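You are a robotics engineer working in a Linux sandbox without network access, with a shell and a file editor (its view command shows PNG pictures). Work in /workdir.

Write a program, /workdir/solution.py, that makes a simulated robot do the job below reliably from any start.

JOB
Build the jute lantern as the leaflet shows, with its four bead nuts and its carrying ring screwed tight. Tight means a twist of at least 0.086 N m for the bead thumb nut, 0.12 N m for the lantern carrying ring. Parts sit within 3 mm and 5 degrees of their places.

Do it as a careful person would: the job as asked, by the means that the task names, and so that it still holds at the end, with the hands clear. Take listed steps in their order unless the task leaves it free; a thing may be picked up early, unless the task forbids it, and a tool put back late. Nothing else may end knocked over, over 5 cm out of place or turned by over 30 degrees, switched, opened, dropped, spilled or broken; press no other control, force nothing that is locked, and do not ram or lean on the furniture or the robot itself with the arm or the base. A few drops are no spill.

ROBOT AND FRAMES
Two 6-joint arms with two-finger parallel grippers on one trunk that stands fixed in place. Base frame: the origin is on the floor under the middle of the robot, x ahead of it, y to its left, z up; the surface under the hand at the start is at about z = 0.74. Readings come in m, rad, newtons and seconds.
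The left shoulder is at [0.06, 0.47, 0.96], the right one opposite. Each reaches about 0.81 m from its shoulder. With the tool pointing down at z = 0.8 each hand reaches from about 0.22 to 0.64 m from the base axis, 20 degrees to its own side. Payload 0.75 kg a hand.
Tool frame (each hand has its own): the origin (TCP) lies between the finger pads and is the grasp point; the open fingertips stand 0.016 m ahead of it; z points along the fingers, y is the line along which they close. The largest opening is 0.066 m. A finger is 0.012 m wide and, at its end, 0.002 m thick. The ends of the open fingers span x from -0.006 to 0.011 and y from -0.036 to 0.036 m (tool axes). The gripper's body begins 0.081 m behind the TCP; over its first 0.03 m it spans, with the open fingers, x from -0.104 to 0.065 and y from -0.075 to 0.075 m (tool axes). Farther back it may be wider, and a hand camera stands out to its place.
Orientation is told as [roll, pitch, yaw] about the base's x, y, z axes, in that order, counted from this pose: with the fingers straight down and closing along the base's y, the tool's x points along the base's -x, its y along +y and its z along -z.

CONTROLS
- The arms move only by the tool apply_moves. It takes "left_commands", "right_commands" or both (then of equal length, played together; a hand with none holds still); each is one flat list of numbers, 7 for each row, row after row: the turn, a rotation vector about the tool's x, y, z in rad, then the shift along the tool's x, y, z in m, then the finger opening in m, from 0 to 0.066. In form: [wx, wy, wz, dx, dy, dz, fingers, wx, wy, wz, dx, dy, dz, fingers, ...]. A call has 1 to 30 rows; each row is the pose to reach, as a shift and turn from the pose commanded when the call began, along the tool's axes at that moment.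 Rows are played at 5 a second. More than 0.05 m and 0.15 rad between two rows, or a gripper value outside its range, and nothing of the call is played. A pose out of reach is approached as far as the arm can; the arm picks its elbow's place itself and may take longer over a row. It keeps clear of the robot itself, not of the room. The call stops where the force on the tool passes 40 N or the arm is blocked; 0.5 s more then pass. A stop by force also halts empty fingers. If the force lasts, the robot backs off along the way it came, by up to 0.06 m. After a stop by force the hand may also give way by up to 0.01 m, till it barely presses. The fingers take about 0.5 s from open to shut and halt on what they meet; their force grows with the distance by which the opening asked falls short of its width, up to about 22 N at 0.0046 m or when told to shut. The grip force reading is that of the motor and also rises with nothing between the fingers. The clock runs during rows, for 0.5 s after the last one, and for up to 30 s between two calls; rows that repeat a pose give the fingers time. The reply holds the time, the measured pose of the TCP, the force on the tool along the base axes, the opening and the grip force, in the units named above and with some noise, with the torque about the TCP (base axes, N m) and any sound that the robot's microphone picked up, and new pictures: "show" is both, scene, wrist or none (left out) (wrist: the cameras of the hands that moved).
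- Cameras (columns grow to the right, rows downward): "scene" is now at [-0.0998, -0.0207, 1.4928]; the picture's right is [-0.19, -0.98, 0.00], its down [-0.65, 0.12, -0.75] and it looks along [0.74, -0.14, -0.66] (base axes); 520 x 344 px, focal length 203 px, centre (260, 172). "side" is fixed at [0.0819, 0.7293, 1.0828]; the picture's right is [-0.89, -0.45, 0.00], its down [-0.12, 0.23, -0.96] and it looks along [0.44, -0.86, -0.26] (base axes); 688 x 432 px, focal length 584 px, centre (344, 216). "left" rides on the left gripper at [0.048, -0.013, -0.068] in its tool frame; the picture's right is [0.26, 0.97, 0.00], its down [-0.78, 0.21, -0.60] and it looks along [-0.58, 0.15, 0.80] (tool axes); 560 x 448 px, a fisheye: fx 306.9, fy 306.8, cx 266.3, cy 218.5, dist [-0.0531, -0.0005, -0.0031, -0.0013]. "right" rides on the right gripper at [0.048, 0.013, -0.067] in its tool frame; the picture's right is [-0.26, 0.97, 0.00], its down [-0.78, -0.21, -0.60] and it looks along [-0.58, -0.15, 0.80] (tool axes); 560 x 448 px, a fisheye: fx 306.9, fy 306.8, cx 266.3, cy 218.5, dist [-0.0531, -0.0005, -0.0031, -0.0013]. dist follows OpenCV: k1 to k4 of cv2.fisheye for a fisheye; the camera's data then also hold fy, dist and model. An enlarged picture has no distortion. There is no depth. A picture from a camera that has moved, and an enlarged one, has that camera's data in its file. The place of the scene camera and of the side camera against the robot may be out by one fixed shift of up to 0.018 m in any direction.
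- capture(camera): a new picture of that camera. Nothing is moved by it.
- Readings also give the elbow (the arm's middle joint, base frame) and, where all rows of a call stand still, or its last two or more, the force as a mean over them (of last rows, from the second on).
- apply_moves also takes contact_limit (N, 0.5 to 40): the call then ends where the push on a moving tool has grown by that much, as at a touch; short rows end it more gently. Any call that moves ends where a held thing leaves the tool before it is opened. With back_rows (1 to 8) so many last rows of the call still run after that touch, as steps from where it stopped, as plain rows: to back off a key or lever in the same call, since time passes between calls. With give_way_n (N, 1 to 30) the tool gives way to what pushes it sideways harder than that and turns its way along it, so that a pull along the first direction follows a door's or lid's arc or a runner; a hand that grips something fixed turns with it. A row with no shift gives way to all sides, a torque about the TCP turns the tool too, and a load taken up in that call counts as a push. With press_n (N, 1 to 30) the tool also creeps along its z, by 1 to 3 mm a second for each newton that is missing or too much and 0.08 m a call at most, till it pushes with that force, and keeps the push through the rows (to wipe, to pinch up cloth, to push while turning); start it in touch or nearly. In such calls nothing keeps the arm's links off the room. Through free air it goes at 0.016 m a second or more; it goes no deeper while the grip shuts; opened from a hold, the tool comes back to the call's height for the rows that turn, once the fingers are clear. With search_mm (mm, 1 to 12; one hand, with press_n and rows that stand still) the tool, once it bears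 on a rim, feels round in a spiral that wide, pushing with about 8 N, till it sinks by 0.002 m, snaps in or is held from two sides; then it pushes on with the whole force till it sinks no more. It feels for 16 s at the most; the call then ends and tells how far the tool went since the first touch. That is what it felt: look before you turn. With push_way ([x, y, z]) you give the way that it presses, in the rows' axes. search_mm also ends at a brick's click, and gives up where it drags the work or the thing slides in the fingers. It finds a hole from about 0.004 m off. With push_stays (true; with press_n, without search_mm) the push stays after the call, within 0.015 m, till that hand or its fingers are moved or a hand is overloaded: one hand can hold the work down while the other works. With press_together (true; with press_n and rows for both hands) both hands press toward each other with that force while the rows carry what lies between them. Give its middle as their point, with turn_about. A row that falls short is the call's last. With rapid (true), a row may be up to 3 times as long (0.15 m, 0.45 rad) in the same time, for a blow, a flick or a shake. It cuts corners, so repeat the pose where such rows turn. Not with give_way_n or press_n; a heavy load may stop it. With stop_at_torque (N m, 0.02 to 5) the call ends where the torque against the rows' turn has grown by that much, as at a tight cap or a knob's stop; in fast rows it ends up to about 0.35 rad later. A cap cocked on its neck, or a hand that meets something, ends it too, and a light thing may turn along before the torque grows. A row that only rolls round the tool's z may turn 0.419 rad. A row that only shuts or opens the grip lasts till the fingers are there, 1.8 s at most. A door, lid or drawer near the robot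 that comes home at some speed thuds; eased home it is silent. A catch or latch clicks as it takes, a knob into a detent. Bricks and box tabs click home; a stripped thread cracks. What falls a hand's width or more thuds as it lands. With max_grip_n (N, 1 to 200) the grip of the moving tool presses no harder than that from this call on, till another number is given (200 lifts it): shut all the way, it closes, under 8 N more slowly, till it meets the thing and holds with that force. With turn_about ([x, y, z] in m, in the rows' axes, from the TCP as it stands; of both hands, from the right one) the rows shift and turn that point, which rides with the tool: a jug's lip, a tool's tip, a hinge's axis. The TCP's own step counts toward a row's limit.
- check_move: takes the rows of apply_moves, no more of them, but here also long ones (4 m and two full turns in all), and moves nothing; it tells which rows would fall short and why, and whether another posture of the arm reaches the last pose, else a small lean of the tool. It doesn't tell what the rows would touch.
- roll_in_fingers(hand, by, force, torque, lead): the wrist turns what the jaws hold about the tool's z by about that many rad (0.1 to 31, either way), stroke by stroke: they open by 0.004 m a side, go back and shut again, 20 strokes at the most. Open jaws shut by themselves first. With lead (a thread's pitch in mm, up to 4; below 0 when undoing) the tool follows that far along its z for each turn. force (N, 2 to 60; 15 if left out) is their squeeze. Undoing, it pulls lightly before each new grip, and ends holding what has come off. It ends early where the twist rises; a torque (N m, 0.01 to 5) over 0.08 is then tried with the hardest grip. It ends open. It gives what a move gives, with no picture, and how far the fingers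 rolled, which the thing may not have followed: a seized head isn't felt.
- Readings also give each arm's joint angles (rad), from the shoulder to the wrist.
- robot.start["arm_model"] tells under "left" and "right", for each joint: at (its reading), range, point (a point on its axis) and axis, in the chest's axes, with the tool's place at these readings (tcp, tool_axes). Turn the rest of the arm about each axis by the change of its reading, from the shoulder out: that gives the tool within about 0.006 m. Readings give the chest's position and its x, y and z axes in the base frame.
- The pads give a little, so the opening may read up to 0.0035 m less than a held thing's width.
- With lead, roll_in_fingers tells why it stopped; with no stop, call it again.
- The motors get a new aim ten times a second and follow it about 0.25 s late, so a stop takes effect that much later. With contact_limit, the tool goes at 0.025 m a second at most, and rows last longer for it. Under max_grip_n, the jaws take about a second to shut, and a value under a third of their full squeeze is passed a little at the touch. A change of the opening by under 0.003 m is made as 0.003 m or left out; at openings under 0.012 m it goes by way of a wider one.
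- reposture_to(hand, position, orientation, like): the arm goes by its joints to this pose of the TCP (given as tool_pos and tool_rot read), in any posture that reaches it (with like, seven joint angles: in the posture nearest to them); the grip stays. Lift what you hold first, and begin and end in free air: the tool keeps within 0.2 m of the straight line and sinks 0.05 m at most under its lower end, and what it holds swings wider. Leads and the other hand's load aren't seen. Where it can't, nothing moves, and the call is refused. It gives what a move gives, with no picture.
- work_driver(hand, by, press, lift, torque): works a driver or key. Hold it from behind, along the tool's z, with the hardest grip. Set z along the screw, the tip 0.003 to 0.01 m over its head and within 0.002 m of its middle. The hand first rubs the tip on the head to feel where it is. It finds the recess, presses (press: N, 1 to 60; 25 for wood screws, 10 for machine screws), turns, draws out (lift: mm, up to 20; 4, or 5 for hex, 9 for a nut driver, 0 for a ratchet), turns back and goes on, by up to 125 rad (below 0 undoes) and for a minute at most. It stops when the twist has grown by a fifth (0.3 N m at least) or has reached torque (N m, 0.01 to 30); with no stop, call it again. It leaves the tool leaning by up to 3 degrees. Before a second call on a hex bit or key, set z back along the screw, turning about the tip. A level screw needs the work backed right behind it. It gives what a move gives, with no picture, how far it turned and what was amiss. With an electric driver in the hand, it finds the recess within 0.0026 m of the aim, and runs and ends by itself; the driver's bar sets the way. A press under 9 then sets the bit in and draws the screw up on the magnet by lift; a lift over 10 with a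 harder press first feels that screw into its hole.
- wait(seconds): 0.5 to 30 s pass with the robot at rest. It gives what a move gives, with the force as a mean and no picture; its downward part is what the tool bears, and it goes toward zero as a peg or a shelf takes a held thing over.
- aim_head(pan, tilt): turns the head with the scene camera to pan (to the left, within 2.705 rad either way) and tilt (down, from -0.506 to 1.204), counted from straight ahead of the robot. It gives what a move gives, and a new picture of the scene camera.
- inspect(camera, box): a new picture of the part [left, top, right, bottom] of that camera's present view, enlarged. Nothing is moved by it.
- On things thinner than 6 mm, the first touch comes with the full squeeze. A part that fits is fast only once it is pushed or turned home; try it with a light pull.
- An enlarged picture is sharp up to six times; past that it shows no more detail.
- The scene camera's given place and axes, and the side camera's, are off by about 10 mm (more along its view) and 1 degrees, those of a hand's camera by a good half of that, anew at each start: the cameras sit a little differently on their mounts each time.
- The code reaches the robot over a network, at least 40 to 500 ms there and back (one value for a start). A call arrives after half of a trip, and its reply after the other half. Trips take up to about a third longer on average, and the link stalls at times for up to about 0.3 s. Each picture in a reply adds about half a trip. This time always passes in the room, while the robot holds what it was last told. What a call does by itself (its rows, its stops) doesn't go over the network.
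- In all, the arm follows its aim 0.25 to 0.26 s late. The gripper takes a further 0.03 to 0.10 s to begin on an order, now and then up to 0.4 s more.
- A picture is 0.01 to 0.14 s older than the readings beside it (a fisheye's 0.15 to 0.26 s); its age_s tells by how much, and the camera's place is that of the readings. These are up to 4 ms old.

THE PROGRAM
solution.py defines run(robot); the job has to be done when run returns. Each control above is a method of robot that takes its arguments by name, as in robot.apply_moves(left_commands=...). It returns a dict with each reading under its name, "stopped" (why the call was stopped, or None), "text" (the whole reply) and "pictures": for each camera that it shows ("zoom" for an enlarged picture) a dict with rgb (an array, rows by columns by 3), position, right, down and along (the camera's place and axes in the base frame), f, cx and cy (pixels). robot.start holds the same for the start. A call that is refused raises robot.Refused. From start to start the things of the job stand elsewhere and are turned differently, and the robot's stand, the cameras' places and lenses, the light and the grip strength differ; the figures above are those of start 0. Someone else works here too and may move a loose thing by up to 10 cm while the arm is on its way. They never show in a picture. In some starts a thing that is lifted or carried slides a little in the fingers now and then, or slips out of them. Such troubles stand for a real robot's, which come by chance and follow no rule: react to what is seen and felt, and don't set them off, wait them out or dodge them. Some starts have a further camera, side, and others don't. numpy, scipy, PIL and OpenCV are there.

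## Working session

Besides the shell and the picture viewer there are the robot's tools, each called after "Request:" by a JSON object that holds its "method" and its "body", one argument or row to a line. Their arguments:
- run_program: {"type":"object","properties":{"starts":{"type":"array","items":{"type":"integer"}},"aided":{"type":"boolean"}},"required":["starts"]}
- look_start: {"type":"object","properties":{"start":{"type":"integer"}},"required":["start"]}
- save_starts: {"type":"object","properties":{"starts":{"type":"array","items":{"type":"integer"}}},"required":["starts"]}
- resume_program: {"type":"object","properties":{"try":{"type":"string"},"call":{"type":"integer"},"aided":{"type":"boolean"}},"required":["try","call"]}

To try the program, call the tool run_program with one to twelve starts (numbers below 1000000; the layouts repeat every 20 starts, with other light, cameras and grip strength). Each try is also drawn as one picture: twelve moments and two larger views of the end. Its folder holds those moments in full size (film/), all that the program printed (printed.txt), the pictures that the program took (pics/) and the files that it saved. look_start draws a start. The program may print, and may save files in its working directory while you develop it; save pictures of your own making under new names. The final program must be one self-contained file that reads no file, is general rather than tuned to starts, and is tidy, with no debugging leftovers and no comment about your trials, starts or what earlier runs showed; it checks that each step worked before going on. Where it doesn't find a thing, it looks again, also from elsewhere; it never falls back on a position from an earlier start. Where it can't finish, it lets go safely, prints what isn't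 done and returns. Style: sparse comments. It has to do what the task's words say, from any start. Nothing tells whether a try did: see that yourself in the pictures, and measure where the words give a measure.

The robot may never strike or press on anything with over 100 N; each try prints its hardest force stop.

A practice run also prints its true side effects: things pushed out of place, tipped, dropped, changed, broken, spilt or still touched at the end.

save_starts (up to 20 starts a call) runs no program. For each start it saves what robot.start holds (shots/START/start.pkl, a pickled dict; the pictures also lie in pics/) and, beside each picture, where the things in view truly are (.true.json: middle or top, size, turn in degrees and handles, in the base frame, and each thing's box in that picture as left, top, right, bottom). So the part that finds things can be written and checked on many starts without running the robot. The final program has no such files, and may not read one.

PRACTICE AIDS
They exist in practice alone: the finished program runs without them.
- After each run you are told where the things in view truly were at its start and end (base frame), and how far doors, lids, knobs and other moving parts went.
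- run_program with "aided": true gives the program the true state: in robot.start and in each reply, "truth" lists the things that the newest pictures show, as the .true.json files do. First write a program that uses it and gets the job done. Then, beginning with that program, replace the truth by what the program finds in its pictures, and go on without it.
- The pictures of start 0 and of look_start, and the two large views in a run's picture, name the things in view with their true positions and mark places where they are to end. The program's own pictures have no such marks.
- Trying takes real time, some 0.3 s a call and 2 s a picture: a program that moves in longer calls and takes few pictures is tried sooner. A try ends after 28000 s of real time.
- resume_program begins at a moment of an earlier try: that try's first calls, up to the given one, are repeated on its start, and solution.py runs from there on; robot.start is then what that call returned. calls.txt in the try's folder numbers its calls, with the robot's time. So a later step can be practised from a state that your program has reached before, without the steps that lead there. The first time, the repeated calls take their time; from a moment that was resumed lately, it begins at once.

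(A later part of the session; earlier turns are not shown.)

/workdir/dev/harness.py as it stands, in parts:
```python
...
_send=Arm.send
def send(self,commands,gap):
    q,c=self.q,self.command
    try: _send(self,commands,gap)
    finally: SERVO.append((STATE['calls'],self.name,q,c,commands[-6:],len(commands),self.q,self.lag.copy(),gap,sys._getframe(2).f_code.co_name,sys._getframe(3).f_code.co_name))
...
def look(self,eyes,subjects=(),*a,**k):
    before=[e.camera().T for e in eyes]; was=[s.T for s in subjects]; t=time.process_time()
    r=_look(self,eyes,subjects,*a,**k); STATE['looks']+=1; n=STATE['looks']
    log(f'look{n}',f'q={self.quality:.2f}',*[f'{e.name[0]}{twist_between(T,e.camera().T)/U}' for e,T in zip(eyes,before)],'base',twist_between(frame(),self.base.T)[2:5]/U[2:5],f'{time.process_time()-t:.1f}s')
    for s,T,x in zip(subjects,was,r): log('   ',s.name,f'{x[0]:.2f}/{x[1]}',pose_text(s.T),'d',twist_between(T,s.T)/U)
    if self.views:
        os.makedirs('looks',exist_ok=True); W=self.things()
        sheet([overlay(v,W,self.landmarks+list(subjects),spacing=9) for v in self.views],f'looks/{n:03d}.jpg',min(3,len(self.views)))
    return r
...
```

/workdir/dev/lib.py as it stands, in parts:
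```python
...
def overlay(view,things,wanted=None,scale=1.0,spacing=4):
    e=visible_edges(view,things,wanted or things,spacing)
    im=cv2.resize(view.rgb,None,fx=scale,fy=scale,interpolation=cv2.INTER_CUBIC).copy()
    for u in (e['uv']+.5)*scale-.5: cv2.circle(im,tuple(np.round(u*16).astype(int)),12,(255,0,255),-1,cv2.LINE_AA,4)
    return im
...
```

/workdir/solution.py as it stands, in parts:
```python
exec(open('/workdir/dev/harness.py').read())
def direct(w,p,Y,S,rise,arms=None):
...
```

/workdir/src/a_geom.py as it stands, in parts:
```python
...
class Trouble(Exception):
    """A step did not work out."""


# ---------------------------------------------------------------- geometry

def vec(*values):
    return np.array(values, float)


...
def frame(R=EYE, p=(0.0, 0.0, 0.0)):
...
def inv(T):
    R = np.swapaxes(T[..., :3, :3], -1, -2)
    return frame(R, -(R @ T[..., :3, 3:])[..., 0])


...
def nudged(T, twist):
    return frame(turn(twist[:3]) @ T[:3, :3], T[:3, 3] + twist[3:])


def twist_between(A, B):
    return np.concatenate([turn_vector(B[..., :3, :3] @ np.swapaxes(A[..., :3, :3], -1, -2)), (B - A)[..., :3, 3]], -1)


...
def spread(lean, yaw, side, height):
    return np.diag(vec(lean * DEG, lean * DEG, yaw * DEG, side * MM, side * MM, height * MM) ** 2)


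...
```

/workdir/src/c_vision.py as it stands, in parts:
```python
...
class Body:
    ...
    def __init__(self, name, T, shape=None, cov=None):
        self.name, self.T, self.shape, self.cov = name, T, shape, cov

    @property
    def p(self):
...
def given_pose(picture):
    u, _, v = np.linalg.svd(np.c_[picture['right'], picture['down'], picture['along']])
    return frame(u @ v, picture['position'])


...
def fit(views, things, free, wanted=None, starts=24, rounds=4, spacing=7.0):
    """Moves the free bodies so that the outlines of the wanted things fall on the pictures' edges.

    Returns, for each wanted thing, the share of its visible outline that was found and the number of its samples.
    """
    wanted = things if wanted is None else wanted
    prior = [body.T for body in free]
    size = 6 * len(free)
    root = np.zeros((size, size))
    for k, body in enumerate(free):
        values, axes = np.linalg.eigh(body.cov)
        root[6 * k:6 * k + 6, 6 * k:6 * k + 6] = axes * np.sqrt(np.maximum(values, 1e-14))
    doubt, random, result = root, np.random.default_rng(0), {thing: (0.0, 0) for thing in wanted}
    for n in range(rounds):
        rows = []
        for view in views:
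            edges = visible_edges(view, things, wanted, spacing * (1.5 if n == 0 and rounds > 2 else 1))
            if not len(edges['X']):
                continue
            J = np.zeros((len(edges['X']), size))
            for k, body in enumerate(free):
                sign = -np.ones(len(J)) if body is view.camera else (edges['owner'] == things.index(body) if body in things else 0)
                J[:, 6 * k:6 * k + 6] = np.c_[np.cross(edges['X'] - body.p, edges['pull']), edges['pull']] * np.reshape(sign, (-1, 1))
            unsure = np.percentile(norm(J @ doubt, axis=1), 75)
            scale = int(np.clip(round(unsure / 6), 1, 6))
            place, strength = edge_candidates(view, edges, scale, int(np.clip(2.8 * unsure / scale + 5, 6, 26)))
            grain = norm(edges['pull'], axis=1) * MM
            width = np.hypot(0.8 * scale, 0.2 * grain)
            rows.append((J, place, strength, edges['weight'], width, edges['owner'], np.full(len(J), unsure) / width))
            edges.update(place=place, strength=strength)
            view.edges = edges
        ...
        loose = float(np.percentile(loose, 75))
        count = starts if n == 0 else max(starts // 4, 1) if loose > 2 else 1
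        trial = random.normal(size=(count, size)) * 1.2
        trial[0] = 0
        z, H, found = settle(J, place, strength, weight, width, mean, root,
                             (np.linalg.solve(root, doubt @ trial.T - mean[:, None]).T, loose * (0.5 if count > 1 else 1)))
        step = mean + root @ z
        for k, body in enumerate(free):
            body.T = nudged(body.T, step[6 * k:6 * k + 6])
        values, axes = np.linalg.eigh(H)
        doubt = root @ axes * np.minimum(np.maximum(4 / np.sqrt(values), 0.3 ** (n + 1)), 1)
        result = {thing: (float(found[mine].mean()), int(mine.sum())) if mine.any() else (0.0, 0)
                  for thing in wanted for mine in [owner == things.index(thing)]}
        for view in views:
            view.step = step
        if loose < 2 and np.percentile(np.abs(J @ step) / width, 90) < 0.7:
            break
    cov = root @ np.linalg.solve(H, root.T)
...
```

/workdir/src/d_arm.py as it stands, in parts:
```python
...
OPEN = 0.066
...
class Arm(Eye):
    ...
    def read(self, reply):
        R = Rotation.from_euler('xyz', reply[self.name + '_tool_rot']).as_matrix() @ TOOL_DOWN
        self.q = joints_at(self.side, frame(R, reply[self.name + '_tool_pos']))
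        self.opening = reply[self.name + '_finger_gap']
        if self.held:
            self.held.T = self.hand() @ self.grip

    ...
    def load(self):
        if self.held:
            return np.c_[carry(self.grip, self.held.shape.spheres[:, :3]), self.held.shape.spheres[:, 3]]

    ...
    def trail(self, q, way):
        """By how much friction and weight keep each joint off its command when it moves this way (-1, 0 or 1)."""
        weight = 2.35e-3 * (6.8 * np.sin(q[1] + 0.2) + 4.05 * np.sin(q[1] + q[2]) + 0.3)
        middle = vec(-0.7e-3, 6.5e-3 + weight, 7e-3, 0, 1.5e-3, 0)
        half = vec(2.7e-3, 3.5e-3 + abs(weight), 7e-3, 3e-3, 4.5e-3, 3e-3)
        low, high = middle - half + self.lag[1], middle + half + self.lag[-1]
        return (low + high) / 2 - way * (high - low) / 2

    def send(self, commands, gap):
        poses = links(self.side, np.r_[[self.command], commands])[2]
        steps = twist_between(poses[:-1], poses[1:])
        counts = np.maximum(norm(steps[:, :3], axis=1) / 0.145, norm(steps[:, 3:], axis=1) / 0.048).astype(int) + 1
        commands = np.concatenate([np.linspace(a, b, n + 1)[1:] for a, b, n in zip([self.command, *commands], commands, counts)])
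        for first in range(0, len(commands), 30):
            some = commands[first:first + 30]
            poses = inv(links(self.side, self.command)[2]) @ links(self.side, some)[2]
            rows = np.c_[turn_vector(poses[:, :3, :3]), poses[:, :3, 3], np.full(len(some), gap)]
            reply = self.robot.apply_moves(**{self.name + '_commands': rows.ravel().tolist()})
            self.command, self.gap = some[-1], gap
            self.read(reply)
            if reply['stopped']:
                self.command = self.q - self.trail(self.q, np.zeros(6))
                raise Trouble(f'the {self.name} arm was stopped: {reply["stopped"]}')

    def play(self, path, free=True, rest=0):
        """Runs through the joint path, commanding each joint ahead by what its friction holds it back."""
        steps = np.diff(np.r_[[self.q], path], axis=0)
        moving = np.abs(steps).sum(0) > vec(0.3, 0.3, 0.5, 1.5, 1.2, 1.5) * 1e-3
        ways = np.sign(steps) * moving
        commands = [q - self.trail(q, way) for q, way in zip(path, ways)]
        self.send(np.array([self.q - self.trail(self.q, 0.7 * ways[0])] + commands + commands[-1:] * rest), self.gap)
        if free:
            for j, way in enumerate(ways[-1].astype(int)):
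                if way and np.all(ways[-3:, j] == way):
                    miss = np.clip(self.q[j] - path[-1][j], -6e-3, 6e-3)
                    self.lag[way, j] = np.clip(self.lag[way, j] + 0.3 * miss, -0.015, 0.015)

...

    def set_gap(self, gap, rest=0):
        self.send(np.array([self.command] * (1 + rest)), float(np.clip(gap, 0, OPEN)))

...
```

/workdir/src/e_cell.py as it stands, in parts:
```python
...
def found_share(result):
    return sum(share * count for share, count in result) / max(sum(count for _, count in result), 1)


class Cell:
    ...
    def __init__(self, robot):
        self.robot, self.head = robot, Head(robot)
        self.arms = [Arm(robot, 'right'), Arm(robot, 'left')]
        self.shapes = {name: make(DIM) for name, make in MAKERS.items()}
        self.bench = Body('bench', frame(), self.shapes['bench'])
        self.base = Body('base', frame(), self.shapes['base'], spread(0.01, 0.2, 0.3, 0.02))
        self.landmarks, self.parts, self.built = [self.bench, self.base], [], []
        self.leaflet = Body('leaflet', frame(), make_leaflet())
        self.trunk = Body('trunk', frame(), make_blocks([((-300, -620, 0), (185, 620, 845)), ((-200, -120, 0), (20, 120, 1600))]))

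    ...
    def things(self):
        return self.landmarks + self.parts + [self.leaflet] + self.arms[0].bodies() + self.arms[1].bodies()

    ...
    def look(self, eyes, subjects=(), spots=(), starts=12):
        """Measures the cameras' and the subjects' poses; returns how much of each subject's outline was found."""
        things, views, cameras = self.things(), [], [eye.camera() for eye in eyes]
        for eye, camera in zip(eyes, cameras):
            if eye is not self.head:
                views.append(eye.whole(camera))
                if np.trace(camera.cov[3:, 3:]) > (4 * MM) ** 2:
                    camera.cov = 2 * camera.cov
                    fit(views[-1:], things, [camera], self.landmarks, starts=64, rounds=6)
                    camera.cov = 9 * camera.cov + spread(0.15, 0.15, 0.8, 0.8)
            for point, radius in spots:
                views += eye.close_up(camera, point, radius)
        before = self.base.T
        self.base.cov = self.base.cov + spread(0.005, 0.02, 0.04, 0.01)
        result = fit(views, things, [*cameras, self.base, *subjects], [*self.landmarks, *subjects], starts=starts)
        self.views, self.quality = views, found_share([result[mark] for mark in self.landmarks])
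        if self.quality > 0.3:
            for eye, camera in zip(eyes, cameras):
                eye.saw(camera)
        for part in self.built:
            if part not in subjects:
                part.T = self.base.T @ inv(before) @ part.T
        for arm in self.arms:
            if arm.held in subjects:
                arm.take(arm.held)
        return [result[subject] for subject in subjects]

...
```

View /workdir/runs/010_start30/film.png

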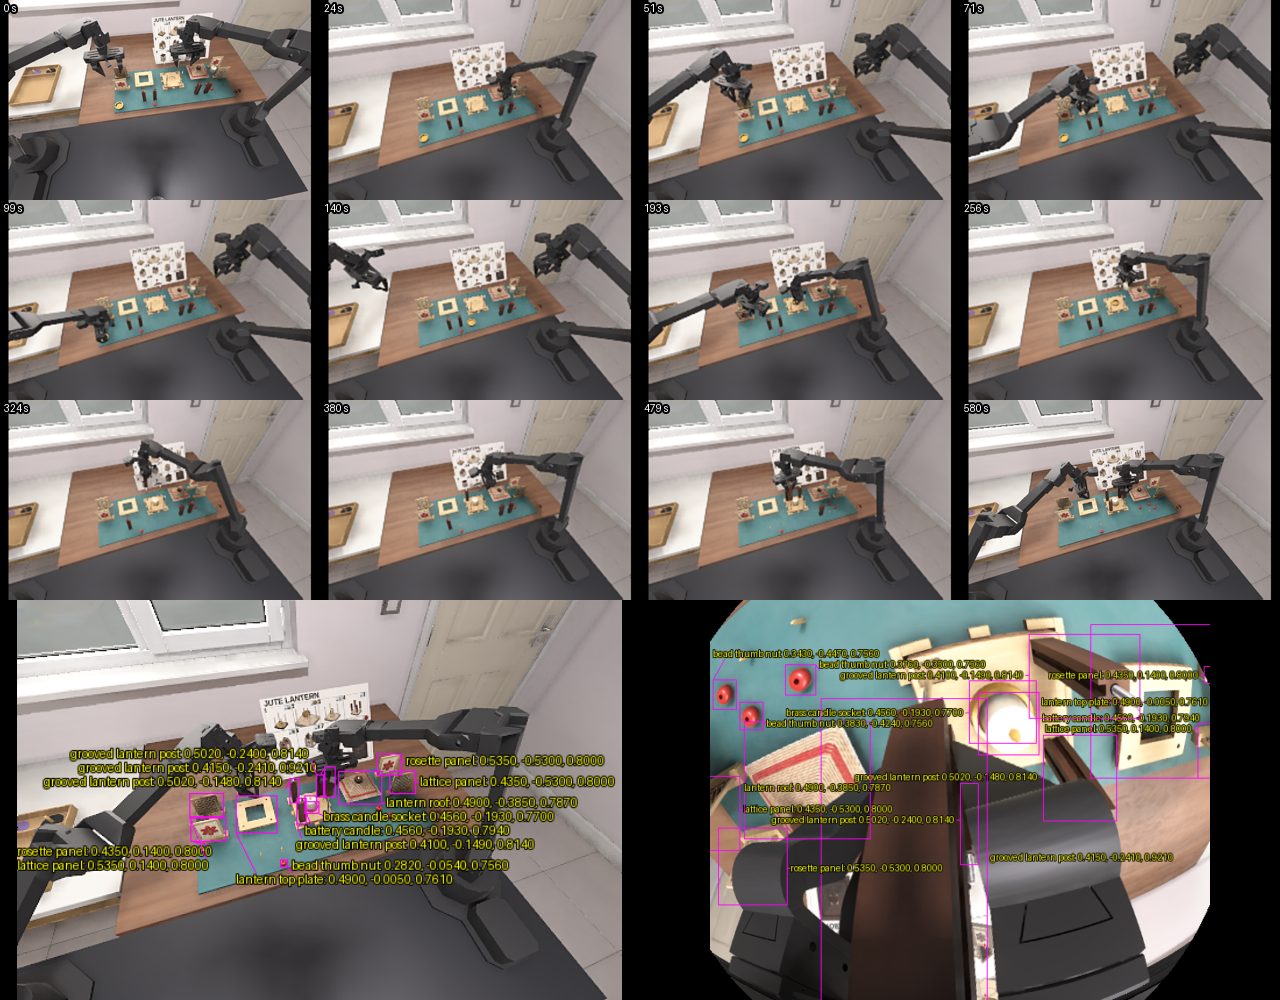

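```bash
cd /workdir && tail -8 runs/010_start30/calls.txt | cut -c1-400; cat runs/010_start30/printed.txt | tail -30 | cut -c1-250
```

```text
303 570.9 s inspect
304 571.2 s capture
305 571.6 s inspect
306 571.9 s inspect
307 573.8 s apply_moves
308 574.9 s apply_moves
309 576.3 s apply_moves
310 579.4 s apply_moves
>.Trouble: the right arm was stopped: stopped in row 13 (right hand): the force on the tool passed its limit at 60 N (the readings are from after the stop); the commanded pose is now the measured one

calls 310 robot s 579.4 cpu 44
```

```bash
cd /workdir && (time python3 dev/plan1.py 0 1 3 4 5 6 8 16 17 18 > /tmp/plan.txt) 2>&1 | grep real; sed -E 's/ [0-9.]+s$//; s/ r[0-9.]+\]/]/g; s/\[ +/[/g; s/ +/ /g' /tmp/plan.txt | awk '/^layout/ || !/[RL] [0-9]\.[0-9] w/ || /[RL] [2-9]\.[0-9] w/' | cut -c1-170
```

```text
real	1m2.485s
layout 0 [0.51 -0.05]
socket [-67. 353.] [0. 0.] r - (1.5 w50[h-0 t9]) | l (0.1 w50[h10 t14]) -
nut [-198. -126.] [46. 46.] R 2.1 w20 [h24 t18][h45 t35] | l - (1.3 w20[h120 t28])
nut [-182. 156.] [-46. 46.] R 2.0 w20 [h-100 t14][h-105 t14] | L 1.7 w20 [h50 t14][h105 t14]
nut [-166. -59.] [46. -46.] R 1.7 w20 [h-62 t14][h-165 t14] | L 3.8 w20 [h-92 t49][h-45 t49]
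layout 1 [0.55 -0.05]
socket [-77. 280.] [0. 0.] r - - | l (0.1 w50[h75 t21]) -
candle [-76. -377.] [0. 0.] R 2.6 w6 [h-94 t56][h180 t56] | l - -
post [-130. 135.] [46. 46.] r (0.3 w20[h90 t35]) - | l (0.0 w20[h90 t0]) (2.9 w28[h-45 t49])
panel [80. -335.] [46. 0.] r (0.1 w5[h-90 t7]) - | l - -
panel [-20. 335.] [-46. 0.] r - (0.3 w5[h90 t28]) | L 2.3 w5 [h-90 t49][h-90 t49]
panel [80. 335.] [0. 46.] r - (2.3 w5[h-0 t49]) | L 2.5 w5 [h-90 t49][h-0 t49]
nut [-208. -117.] [46. 46.] r - (1.6 w20[h45 t42]) | l - (1.6 w20[h-45 t42])
nut [-199. 306.] [-46. 46.] r - (1.1 w20[h-150 t21]) | L 2.0 w20 [h-47 t18][h105 t28]
nut [-187. 3.] [-46. -46.] R 1.3 w20 [h-163 t7][h-105 t7] | L 3.4 w20 [h-28 t42][h-45 t42]
nut [-175. 225.] [46. -46.] R 3.9 w20 [h66 t49][h60 t49] | l (0.5 w20[h-174 t0]) -
layout 3 [0.51 -0.2 ]
panel [-20. 335.] [-46. 0.] r (1.1 w5[h-90 t63]) (0.0 w5[h-90 t0]) | l (0.0 w5[h90 t0]) -
panel [80. 335.] [0. 46.] r - (0.0 w5[h-0 t7]) | l (0.2 w5[h90 t21]) -
layout 4 [0.45 -0.1 ]
socket [-137. 384.] [0. 0.] r - (0.3 w50[h180 t0]) | l (0.0 w50[h-47 t0]) -
nut [-173. -73.] [-46. 46.] R 0.9 w20 [h53 t0][h-90 t0] | L 2.8 w20 [h98 t28][h150 t28]
nut [-166. 14.] [-46. -46.] R 0.9 w20 [h-75 t0][h165 t0] | L 3.1 w20 [h75 t35][h105 t35]
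layout 5 [0.51 -0.15]
socket [-92. 264.] [0. 0.] r - (0.3 w50[h180 t0]) | l (0.0 w50[h77 t0]) -
panel [-20. 335.] [-46. 0.] r - (0.0 w5[h-90 t0]) | l (0.0 w5[h90 t0]) -
panel [80. 335.] [0. 46.] r - (0.1 w5[h-0 t14]) | l (0.1 w5[h90 t14]) -
nut [-208. -44.] [46. 46.] r - (0.8 w20[h30 t14]) | l - (2.0 w20[h-45 t56])
nut [-169. 207.] [-46. -46.] R 1.4 w20 [h-89 t7][h165 t7] | L 4.6 w20 [h-74 t56][h-60 t56]
layout 6 [0.51 -0.1 ]
socket [-99. 359.] [0. 0.] r - (0.4 w50[h180 t0]) | l (0.0 w50[h-138 t0]) -
panel [-20. 335.] [-46. 0.] r - (0.0 w5[h90 t7]) | L 2.3 w5 [h-90 t49][h-90 t49]
panel [80. 335.] [0. 46.] r - (0.3 w5[h-0 t21]) | l (0.1 w5[h90 t7]) -
nut [-208. 32.] [46. 46.] r - (1.0 w20[h-120 t21]) | l - (1.6 w20[h-45 t42])
nut [-175. -115.] [-46. 46.] R 1.3 w20 [h54 t7][h-165 t7] | L 4.1 w20 [h-66 t49][h-15 t49]
nut [-82. 222.] [46. -46.] R 3.3 w20 [h62 t35][h60 t35] | l (0.5 w20[h92 t0]) -
layout 8 [0.55 -0.1 ]
socket [-125. 258.] [0. 0.] r - (1.6 w50[h-0 t9]) | l (0.1 w50[h109 t14]) -
candle [126. -283.] [0. 0.] r (1.0 w38[h-152 t12]) (0.7 w38[h90 t9]) | l - -
post [-130. 135.] [46. 46.] R 2.3 w28 [h45 t42][h45 t42] | l (0.0 w20[h90 t7]) -
post [-130. 200.] [-46. 46.] r (0.3 w20[h-90 t35]) (0.2 w20[h180 t28]) | l (0.0 w20[h90 t0]) (0.6 w20[h90 t49])
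panel [80. -335.] [46. 0.] R 2.8 w5 [h90 t49][h90 t49] | l - -
panel [-20. 335.] [-46. 0.] r - (0.1 w5[h90 t14]) | l (0.0 w5[h90 t0]) -
panel [80. 335.] [0. 46.] r - (0.4 w5[h-0 t35]) | l (0.3 w5[h90 t28]) -
nut [-200. -66.] [46. 46.] R 2.2 w20 [h90 t17][h-120 t35] | L 4.0 w20 [h90 t35][h120 t63]
nut [-179. 127.] [-46. 46.] R 1.7 w20 [h52 t14][h45 t14] | L 2.9 w20 [h82 t28][h120 t28]
layout 16 [0.55 -0.15]
socket [-114. 383.] [0. 0.] r - (0.5 w50[h90 t7]) | l (0.0 w50[h-164 t0]) -
post [-130. 200.] [-46. 46.] r (0.2 w20[h-90 t28]) (0.1 w20[h180 t14]) | l (0.0 w20[h90 t7]) (1.3 w20[h-90 t70])
panel [-20. 335.] [-46. 0.] r - (0.0 w5[h90 t7]) | l (0.0 w5[h90 t7]) -
panel [80. 335.] [0. 46.] r - (0.3 w5[h-0 t21]) | l (0.5 w5[h90 t42]) -
plate [35. 190.] [0. 0.] r - (0.0 w30[h-90 t7]) | l (0.3 w30[h180 t28]) -
nut [-171. 221.] [-46. 46.] R 1.9 w20 [h-102 t14][h-105 t14] | L 3.5 w20 [h-117 t42][h-45 t42]
nut [-85. 232.] [46. -46.] R 3.2 w20 [h54 t35][h-0 t35] | l (0.6 w20[h174 t0]) -
layout 17 [0.45 0.01]
post [-130. 135.] [46. 46.] R 2.1 w28 [h45 t35][h45 t35] | L 0.3 w20 [h-90 t28][h-90 t28]
nut [-181. -73.] [46. 46.] R 2.9 w20 [h-43 t28][h-120 t28] | L 1.6 w20 [h77 t7][h120 t7]
nut [-176. -199.] [-46. 46.] R 1.7 w20 [h55 t14][h-105 t14] | L 3.6 w20 [h-95 t42][h-105 t42]
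nut [-74. 193.] [46. -46.] r - (0.8 w20[h45 t14]) | L 2.6 w20 [h61 t28][h-45 t28]
layout 18 [0.45 -0.15]
socket [-92. 379.] [0. 0.] r - (0.3 w50[h180 t0]) | l (0.0 w50[h-152 t0]) -
post [-130. 135.] [46. 46.] R 0.2 w20 [h90 t14][h90 t14] | L 2.0 w20 [h-90 t63][h-90 t63]
panel [-20. 335.] [-46. 0.] r (1.2 w5[h-90 t56]) (0.0 w5[h90 t0]) | L 2.3 w5 [h-90 t49][h-90 t49]
panel [80. 335.] [0. 46.] r - (0.0 w5[h-0 t7]) | l (0.0 w5[h90 t7]) -
nut [-181. 25.] [46. 46.] R 1.1 w20 [h60 t0][h-120 t0] | L 3.5 w20 [h-90 t42][h-45 t42]
nut [-143. 30.] [-46. -46.] R 0.9 w20 [h-170 t0][h-75 t0] | L 3.8 w20 [h-95 t49][h-60 t49]
```

```bash
cd /workdir && python3 - <<'E'
import re
def sub(f,a,b,n=1):
    s=open(f).read(); assert s.count(a)>=1,(f,a); open(f,'w').write(s.replace(a,b) if n==0 else s.replace(a,b,n))
# riders
sub('src/c_vision.py','''        self.name, self.T, self.shape, self.cov = name, T, shape, cov
''','''        self.name, self.T, self.shape, self.cov = name, T, shape, cov
        self.riders = []
''')
sub('src/c_vision.py','''                sign = -np.ones(len(J)) if body is view.camera else (edges['owner'] == things.index(body) if body in things else 0)
''','''                sign = -1 if body is view.camera else np.isin(edges['owner'], [i for i, thing in enumerate(things) if thing in groups[k]])
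''')
sub('src/c_vision.py','''    prior = [body.T for body in free]
''','''    prior = [body.T for body in free]
    groups = [[body] + [rider for rider in body.riders if rider not in free] for body in free]
''')
sub('src/c_vision.py','''            body.T = nudged(body.T, step[6 * k:6 * k + 6])
''','''            move = nudged(body.T, step[6 * k:6 * k + 6]) @ inv(body.T)
            for member in groups[k]:
                member.T = squared(move @ member.T)
''')
sub('src/a_geom.py','''def twist_between(''','''def squared(T):
    u, _, v = np.linalg.svd(T[:3, :3])
    return frame(u @ v, T[:3, 3])


def twist_between(''')
sub('src/c_vision.py','''    u, _, v = np.linalg.svd(np.c_[picture['right'], picture['down'], picture['along']])
    return frame(u @ v, picture['position'])
''','''    return squared(frame(np.c_[picture['right'], picture['down'], picture['along']], picture['position']))
''')
sub('src/e_cell.py','''        self.landmarks, self.parts, self.built = [self.bench, self.base], [], []
''','''        self.landmarks, self.parts, self.built = [self.bench, self.base], [], self.base.riders
''')
sub('src/e_cell.py','''        before = self.base.T
        self.base.cov = self.base.cov + spread(0.005, 0.02, 0.04, 0.01)
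        result = fit(views, things, [*cameras, self.base, *subjects], [*self.landmarks, *subjects], starts=starts)
        self.views, self.quality = views, found_share([result[mark] for mark in self.landmarks])
''','''        self.base.cov = self.base.cov + spread(0.005, 0.02, 0.04, 0.01)
        known = self.landmarks + [part for part in self.built if part not in subjects]
        result = fit(views, things, [*cameras, self.base, *subjects], [*known, *subjects], starts=starts)
        self.views, self.quality = views, found_share([result[thing] for thing in known])
''')
sub('src/e_cell.py','''        for part in self.built:
            if part not in subjects:
                part.T = self.base.T @ inv(before) @ part.T
''','')
sub('src/d_arm.py','''    def send(self, commands, gap):
''','''    def send(self, commands, gap, **options):
''')
sub('src/d_arm.py','''rows.ravel().tolist()})
            self.command, self.gap = some[-1], gap
            self.read(reply)
            if reply['stopped']:
                self.command = self.q - self.trail(self.q, np.zeros(6))
                raise Trouble(f'the {self.name} arm was stopped: {reply["stopped"]}')
''','''rows.ravel().tolist()}, **options)
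            self.command, self.gap = some[-1], gap
            self.read(reply)
            if reply['stopped']:
                if 'now the measured' in reply['stopped']:
                    self.command = self.q
                raise Stopped(f'the {self.name} arm was {reply["stopped"]}')
''')
sub('src/a_geom.py','''    """A step did not work out."""
''','''    """A step did not work out."""


class Stopped(Trouble):
    """The robot ended a move early."""
''')
sub('src/d_arm.py','''    def play(self, path, free=True, rest=0):''','''    def play(self, path, free=True, rest=0, **options):''')
sub('src/d_arm.py','''commands[-1:] * rest), self.gap)''','''commands[-1:] * rest), self.gap, **options)''')
sub('src/d_arm.py','''    def set_gap(self, gap, rest=0):
        self.send(np.array([self.command] * (1 + rest)), float(np.clip(gap, 0, OPEN)))''','''    def set_gap(self, gap, rest=0, **options):
        self.send(np.array([self.command] * (1 + rest)), float(np.clip(gap, 0, OPEN)), **options)''')
sub('src/d_arm.py','''        self.opening = reply[self.name + '_finger_gap']
''','''        self.opening, self.moment = reply[self.name + '_finger_gap'], vec(*reply[self.name + '_moment'])
''')
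sub('dev/harness.py','''def send(self,commands,gap):
    q,c=self.q,self.command
    try: _send(self,commands,gap)''','''def send(self,commands,gap,**o):
    q,c=self.q,self.command
    try: _send(self,commands,gap,**o)''')
sub('dev/harness.py','''overlay(v,W,self.landmarks+list(subjects),spacing=9)''','''overlay(v,W,self.landmarks+self.built+list(subjects),spacing=9)''')
E
python3 - <<'E'
import pickle,numpy as np
s=pickle.load(open('/workdir/shots/0/start.pkl','rb'))
for j in s['arm_model']['right']['joints'] if 'joints' in s['arm_model']['right'] else s['arm_model']['right']: print(j)
E
ls runs/003_start0/pics | head -40
```

```text
at
range
point
axis
slides
tcp
tool_axes
000_left.json
000_left.png
000_right.json
000_right.png
000_scene.json
000_scene.png
000_side.json
000_side.png
003_right.json
003_right.png
004_zoom.json
004_zoom.png
006_right.json
006_right.png
007_zoom.json
007_zoom.png
010_right.json
010_right.png
011_zoom.json
011_zoom.png
015_right.json
015_right.png
017_zoom.json
017_zoom.png
020_right.json
020_right.png
021_zoom.json
021_zoom.png
024_right.json
024_right.png
026_right.json
026_right.png
027_right.json
027_right.png
029_right.json
029_right.png
030_right.json
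030_right.png
```

```bash
cd /workdir && grep -n "riders\|squared" src/*.py | head; python3 - <<'E'
import pickle,numpy as np
s=pickle.load(open('/workdir/shots/0/start.pkl','rb'))
print(s['arm_model']['right']['range'])
E
```

```text
src/a_geom.py:106:def squared(T):
src/c_vision.py:9:        self.riders = []
src/c_vision.py:17:    return squared(frame(np.c_[picture['right'], picture['down'], picture['along']], picture['position']))
src/c_vision.py:211:    groups = [[body] + [rider for rider in body.riders if rider not in free] for body in free]
src/c_vision.py:250:                member.T = squared(move @ member.T)
src/e_cell.py:24:        self.landmarks, self.parts, self.built = [self.bench, self.base], [], self.base.riders
[[-3.05433, 3.05433], [-1.81514, 1.22173], [0.0, 0.0], [0.03491, 3.10669], [-3.05433, 3.05433], [-1.8326, 2.19911], [-3.05433, 3.05433]]
```

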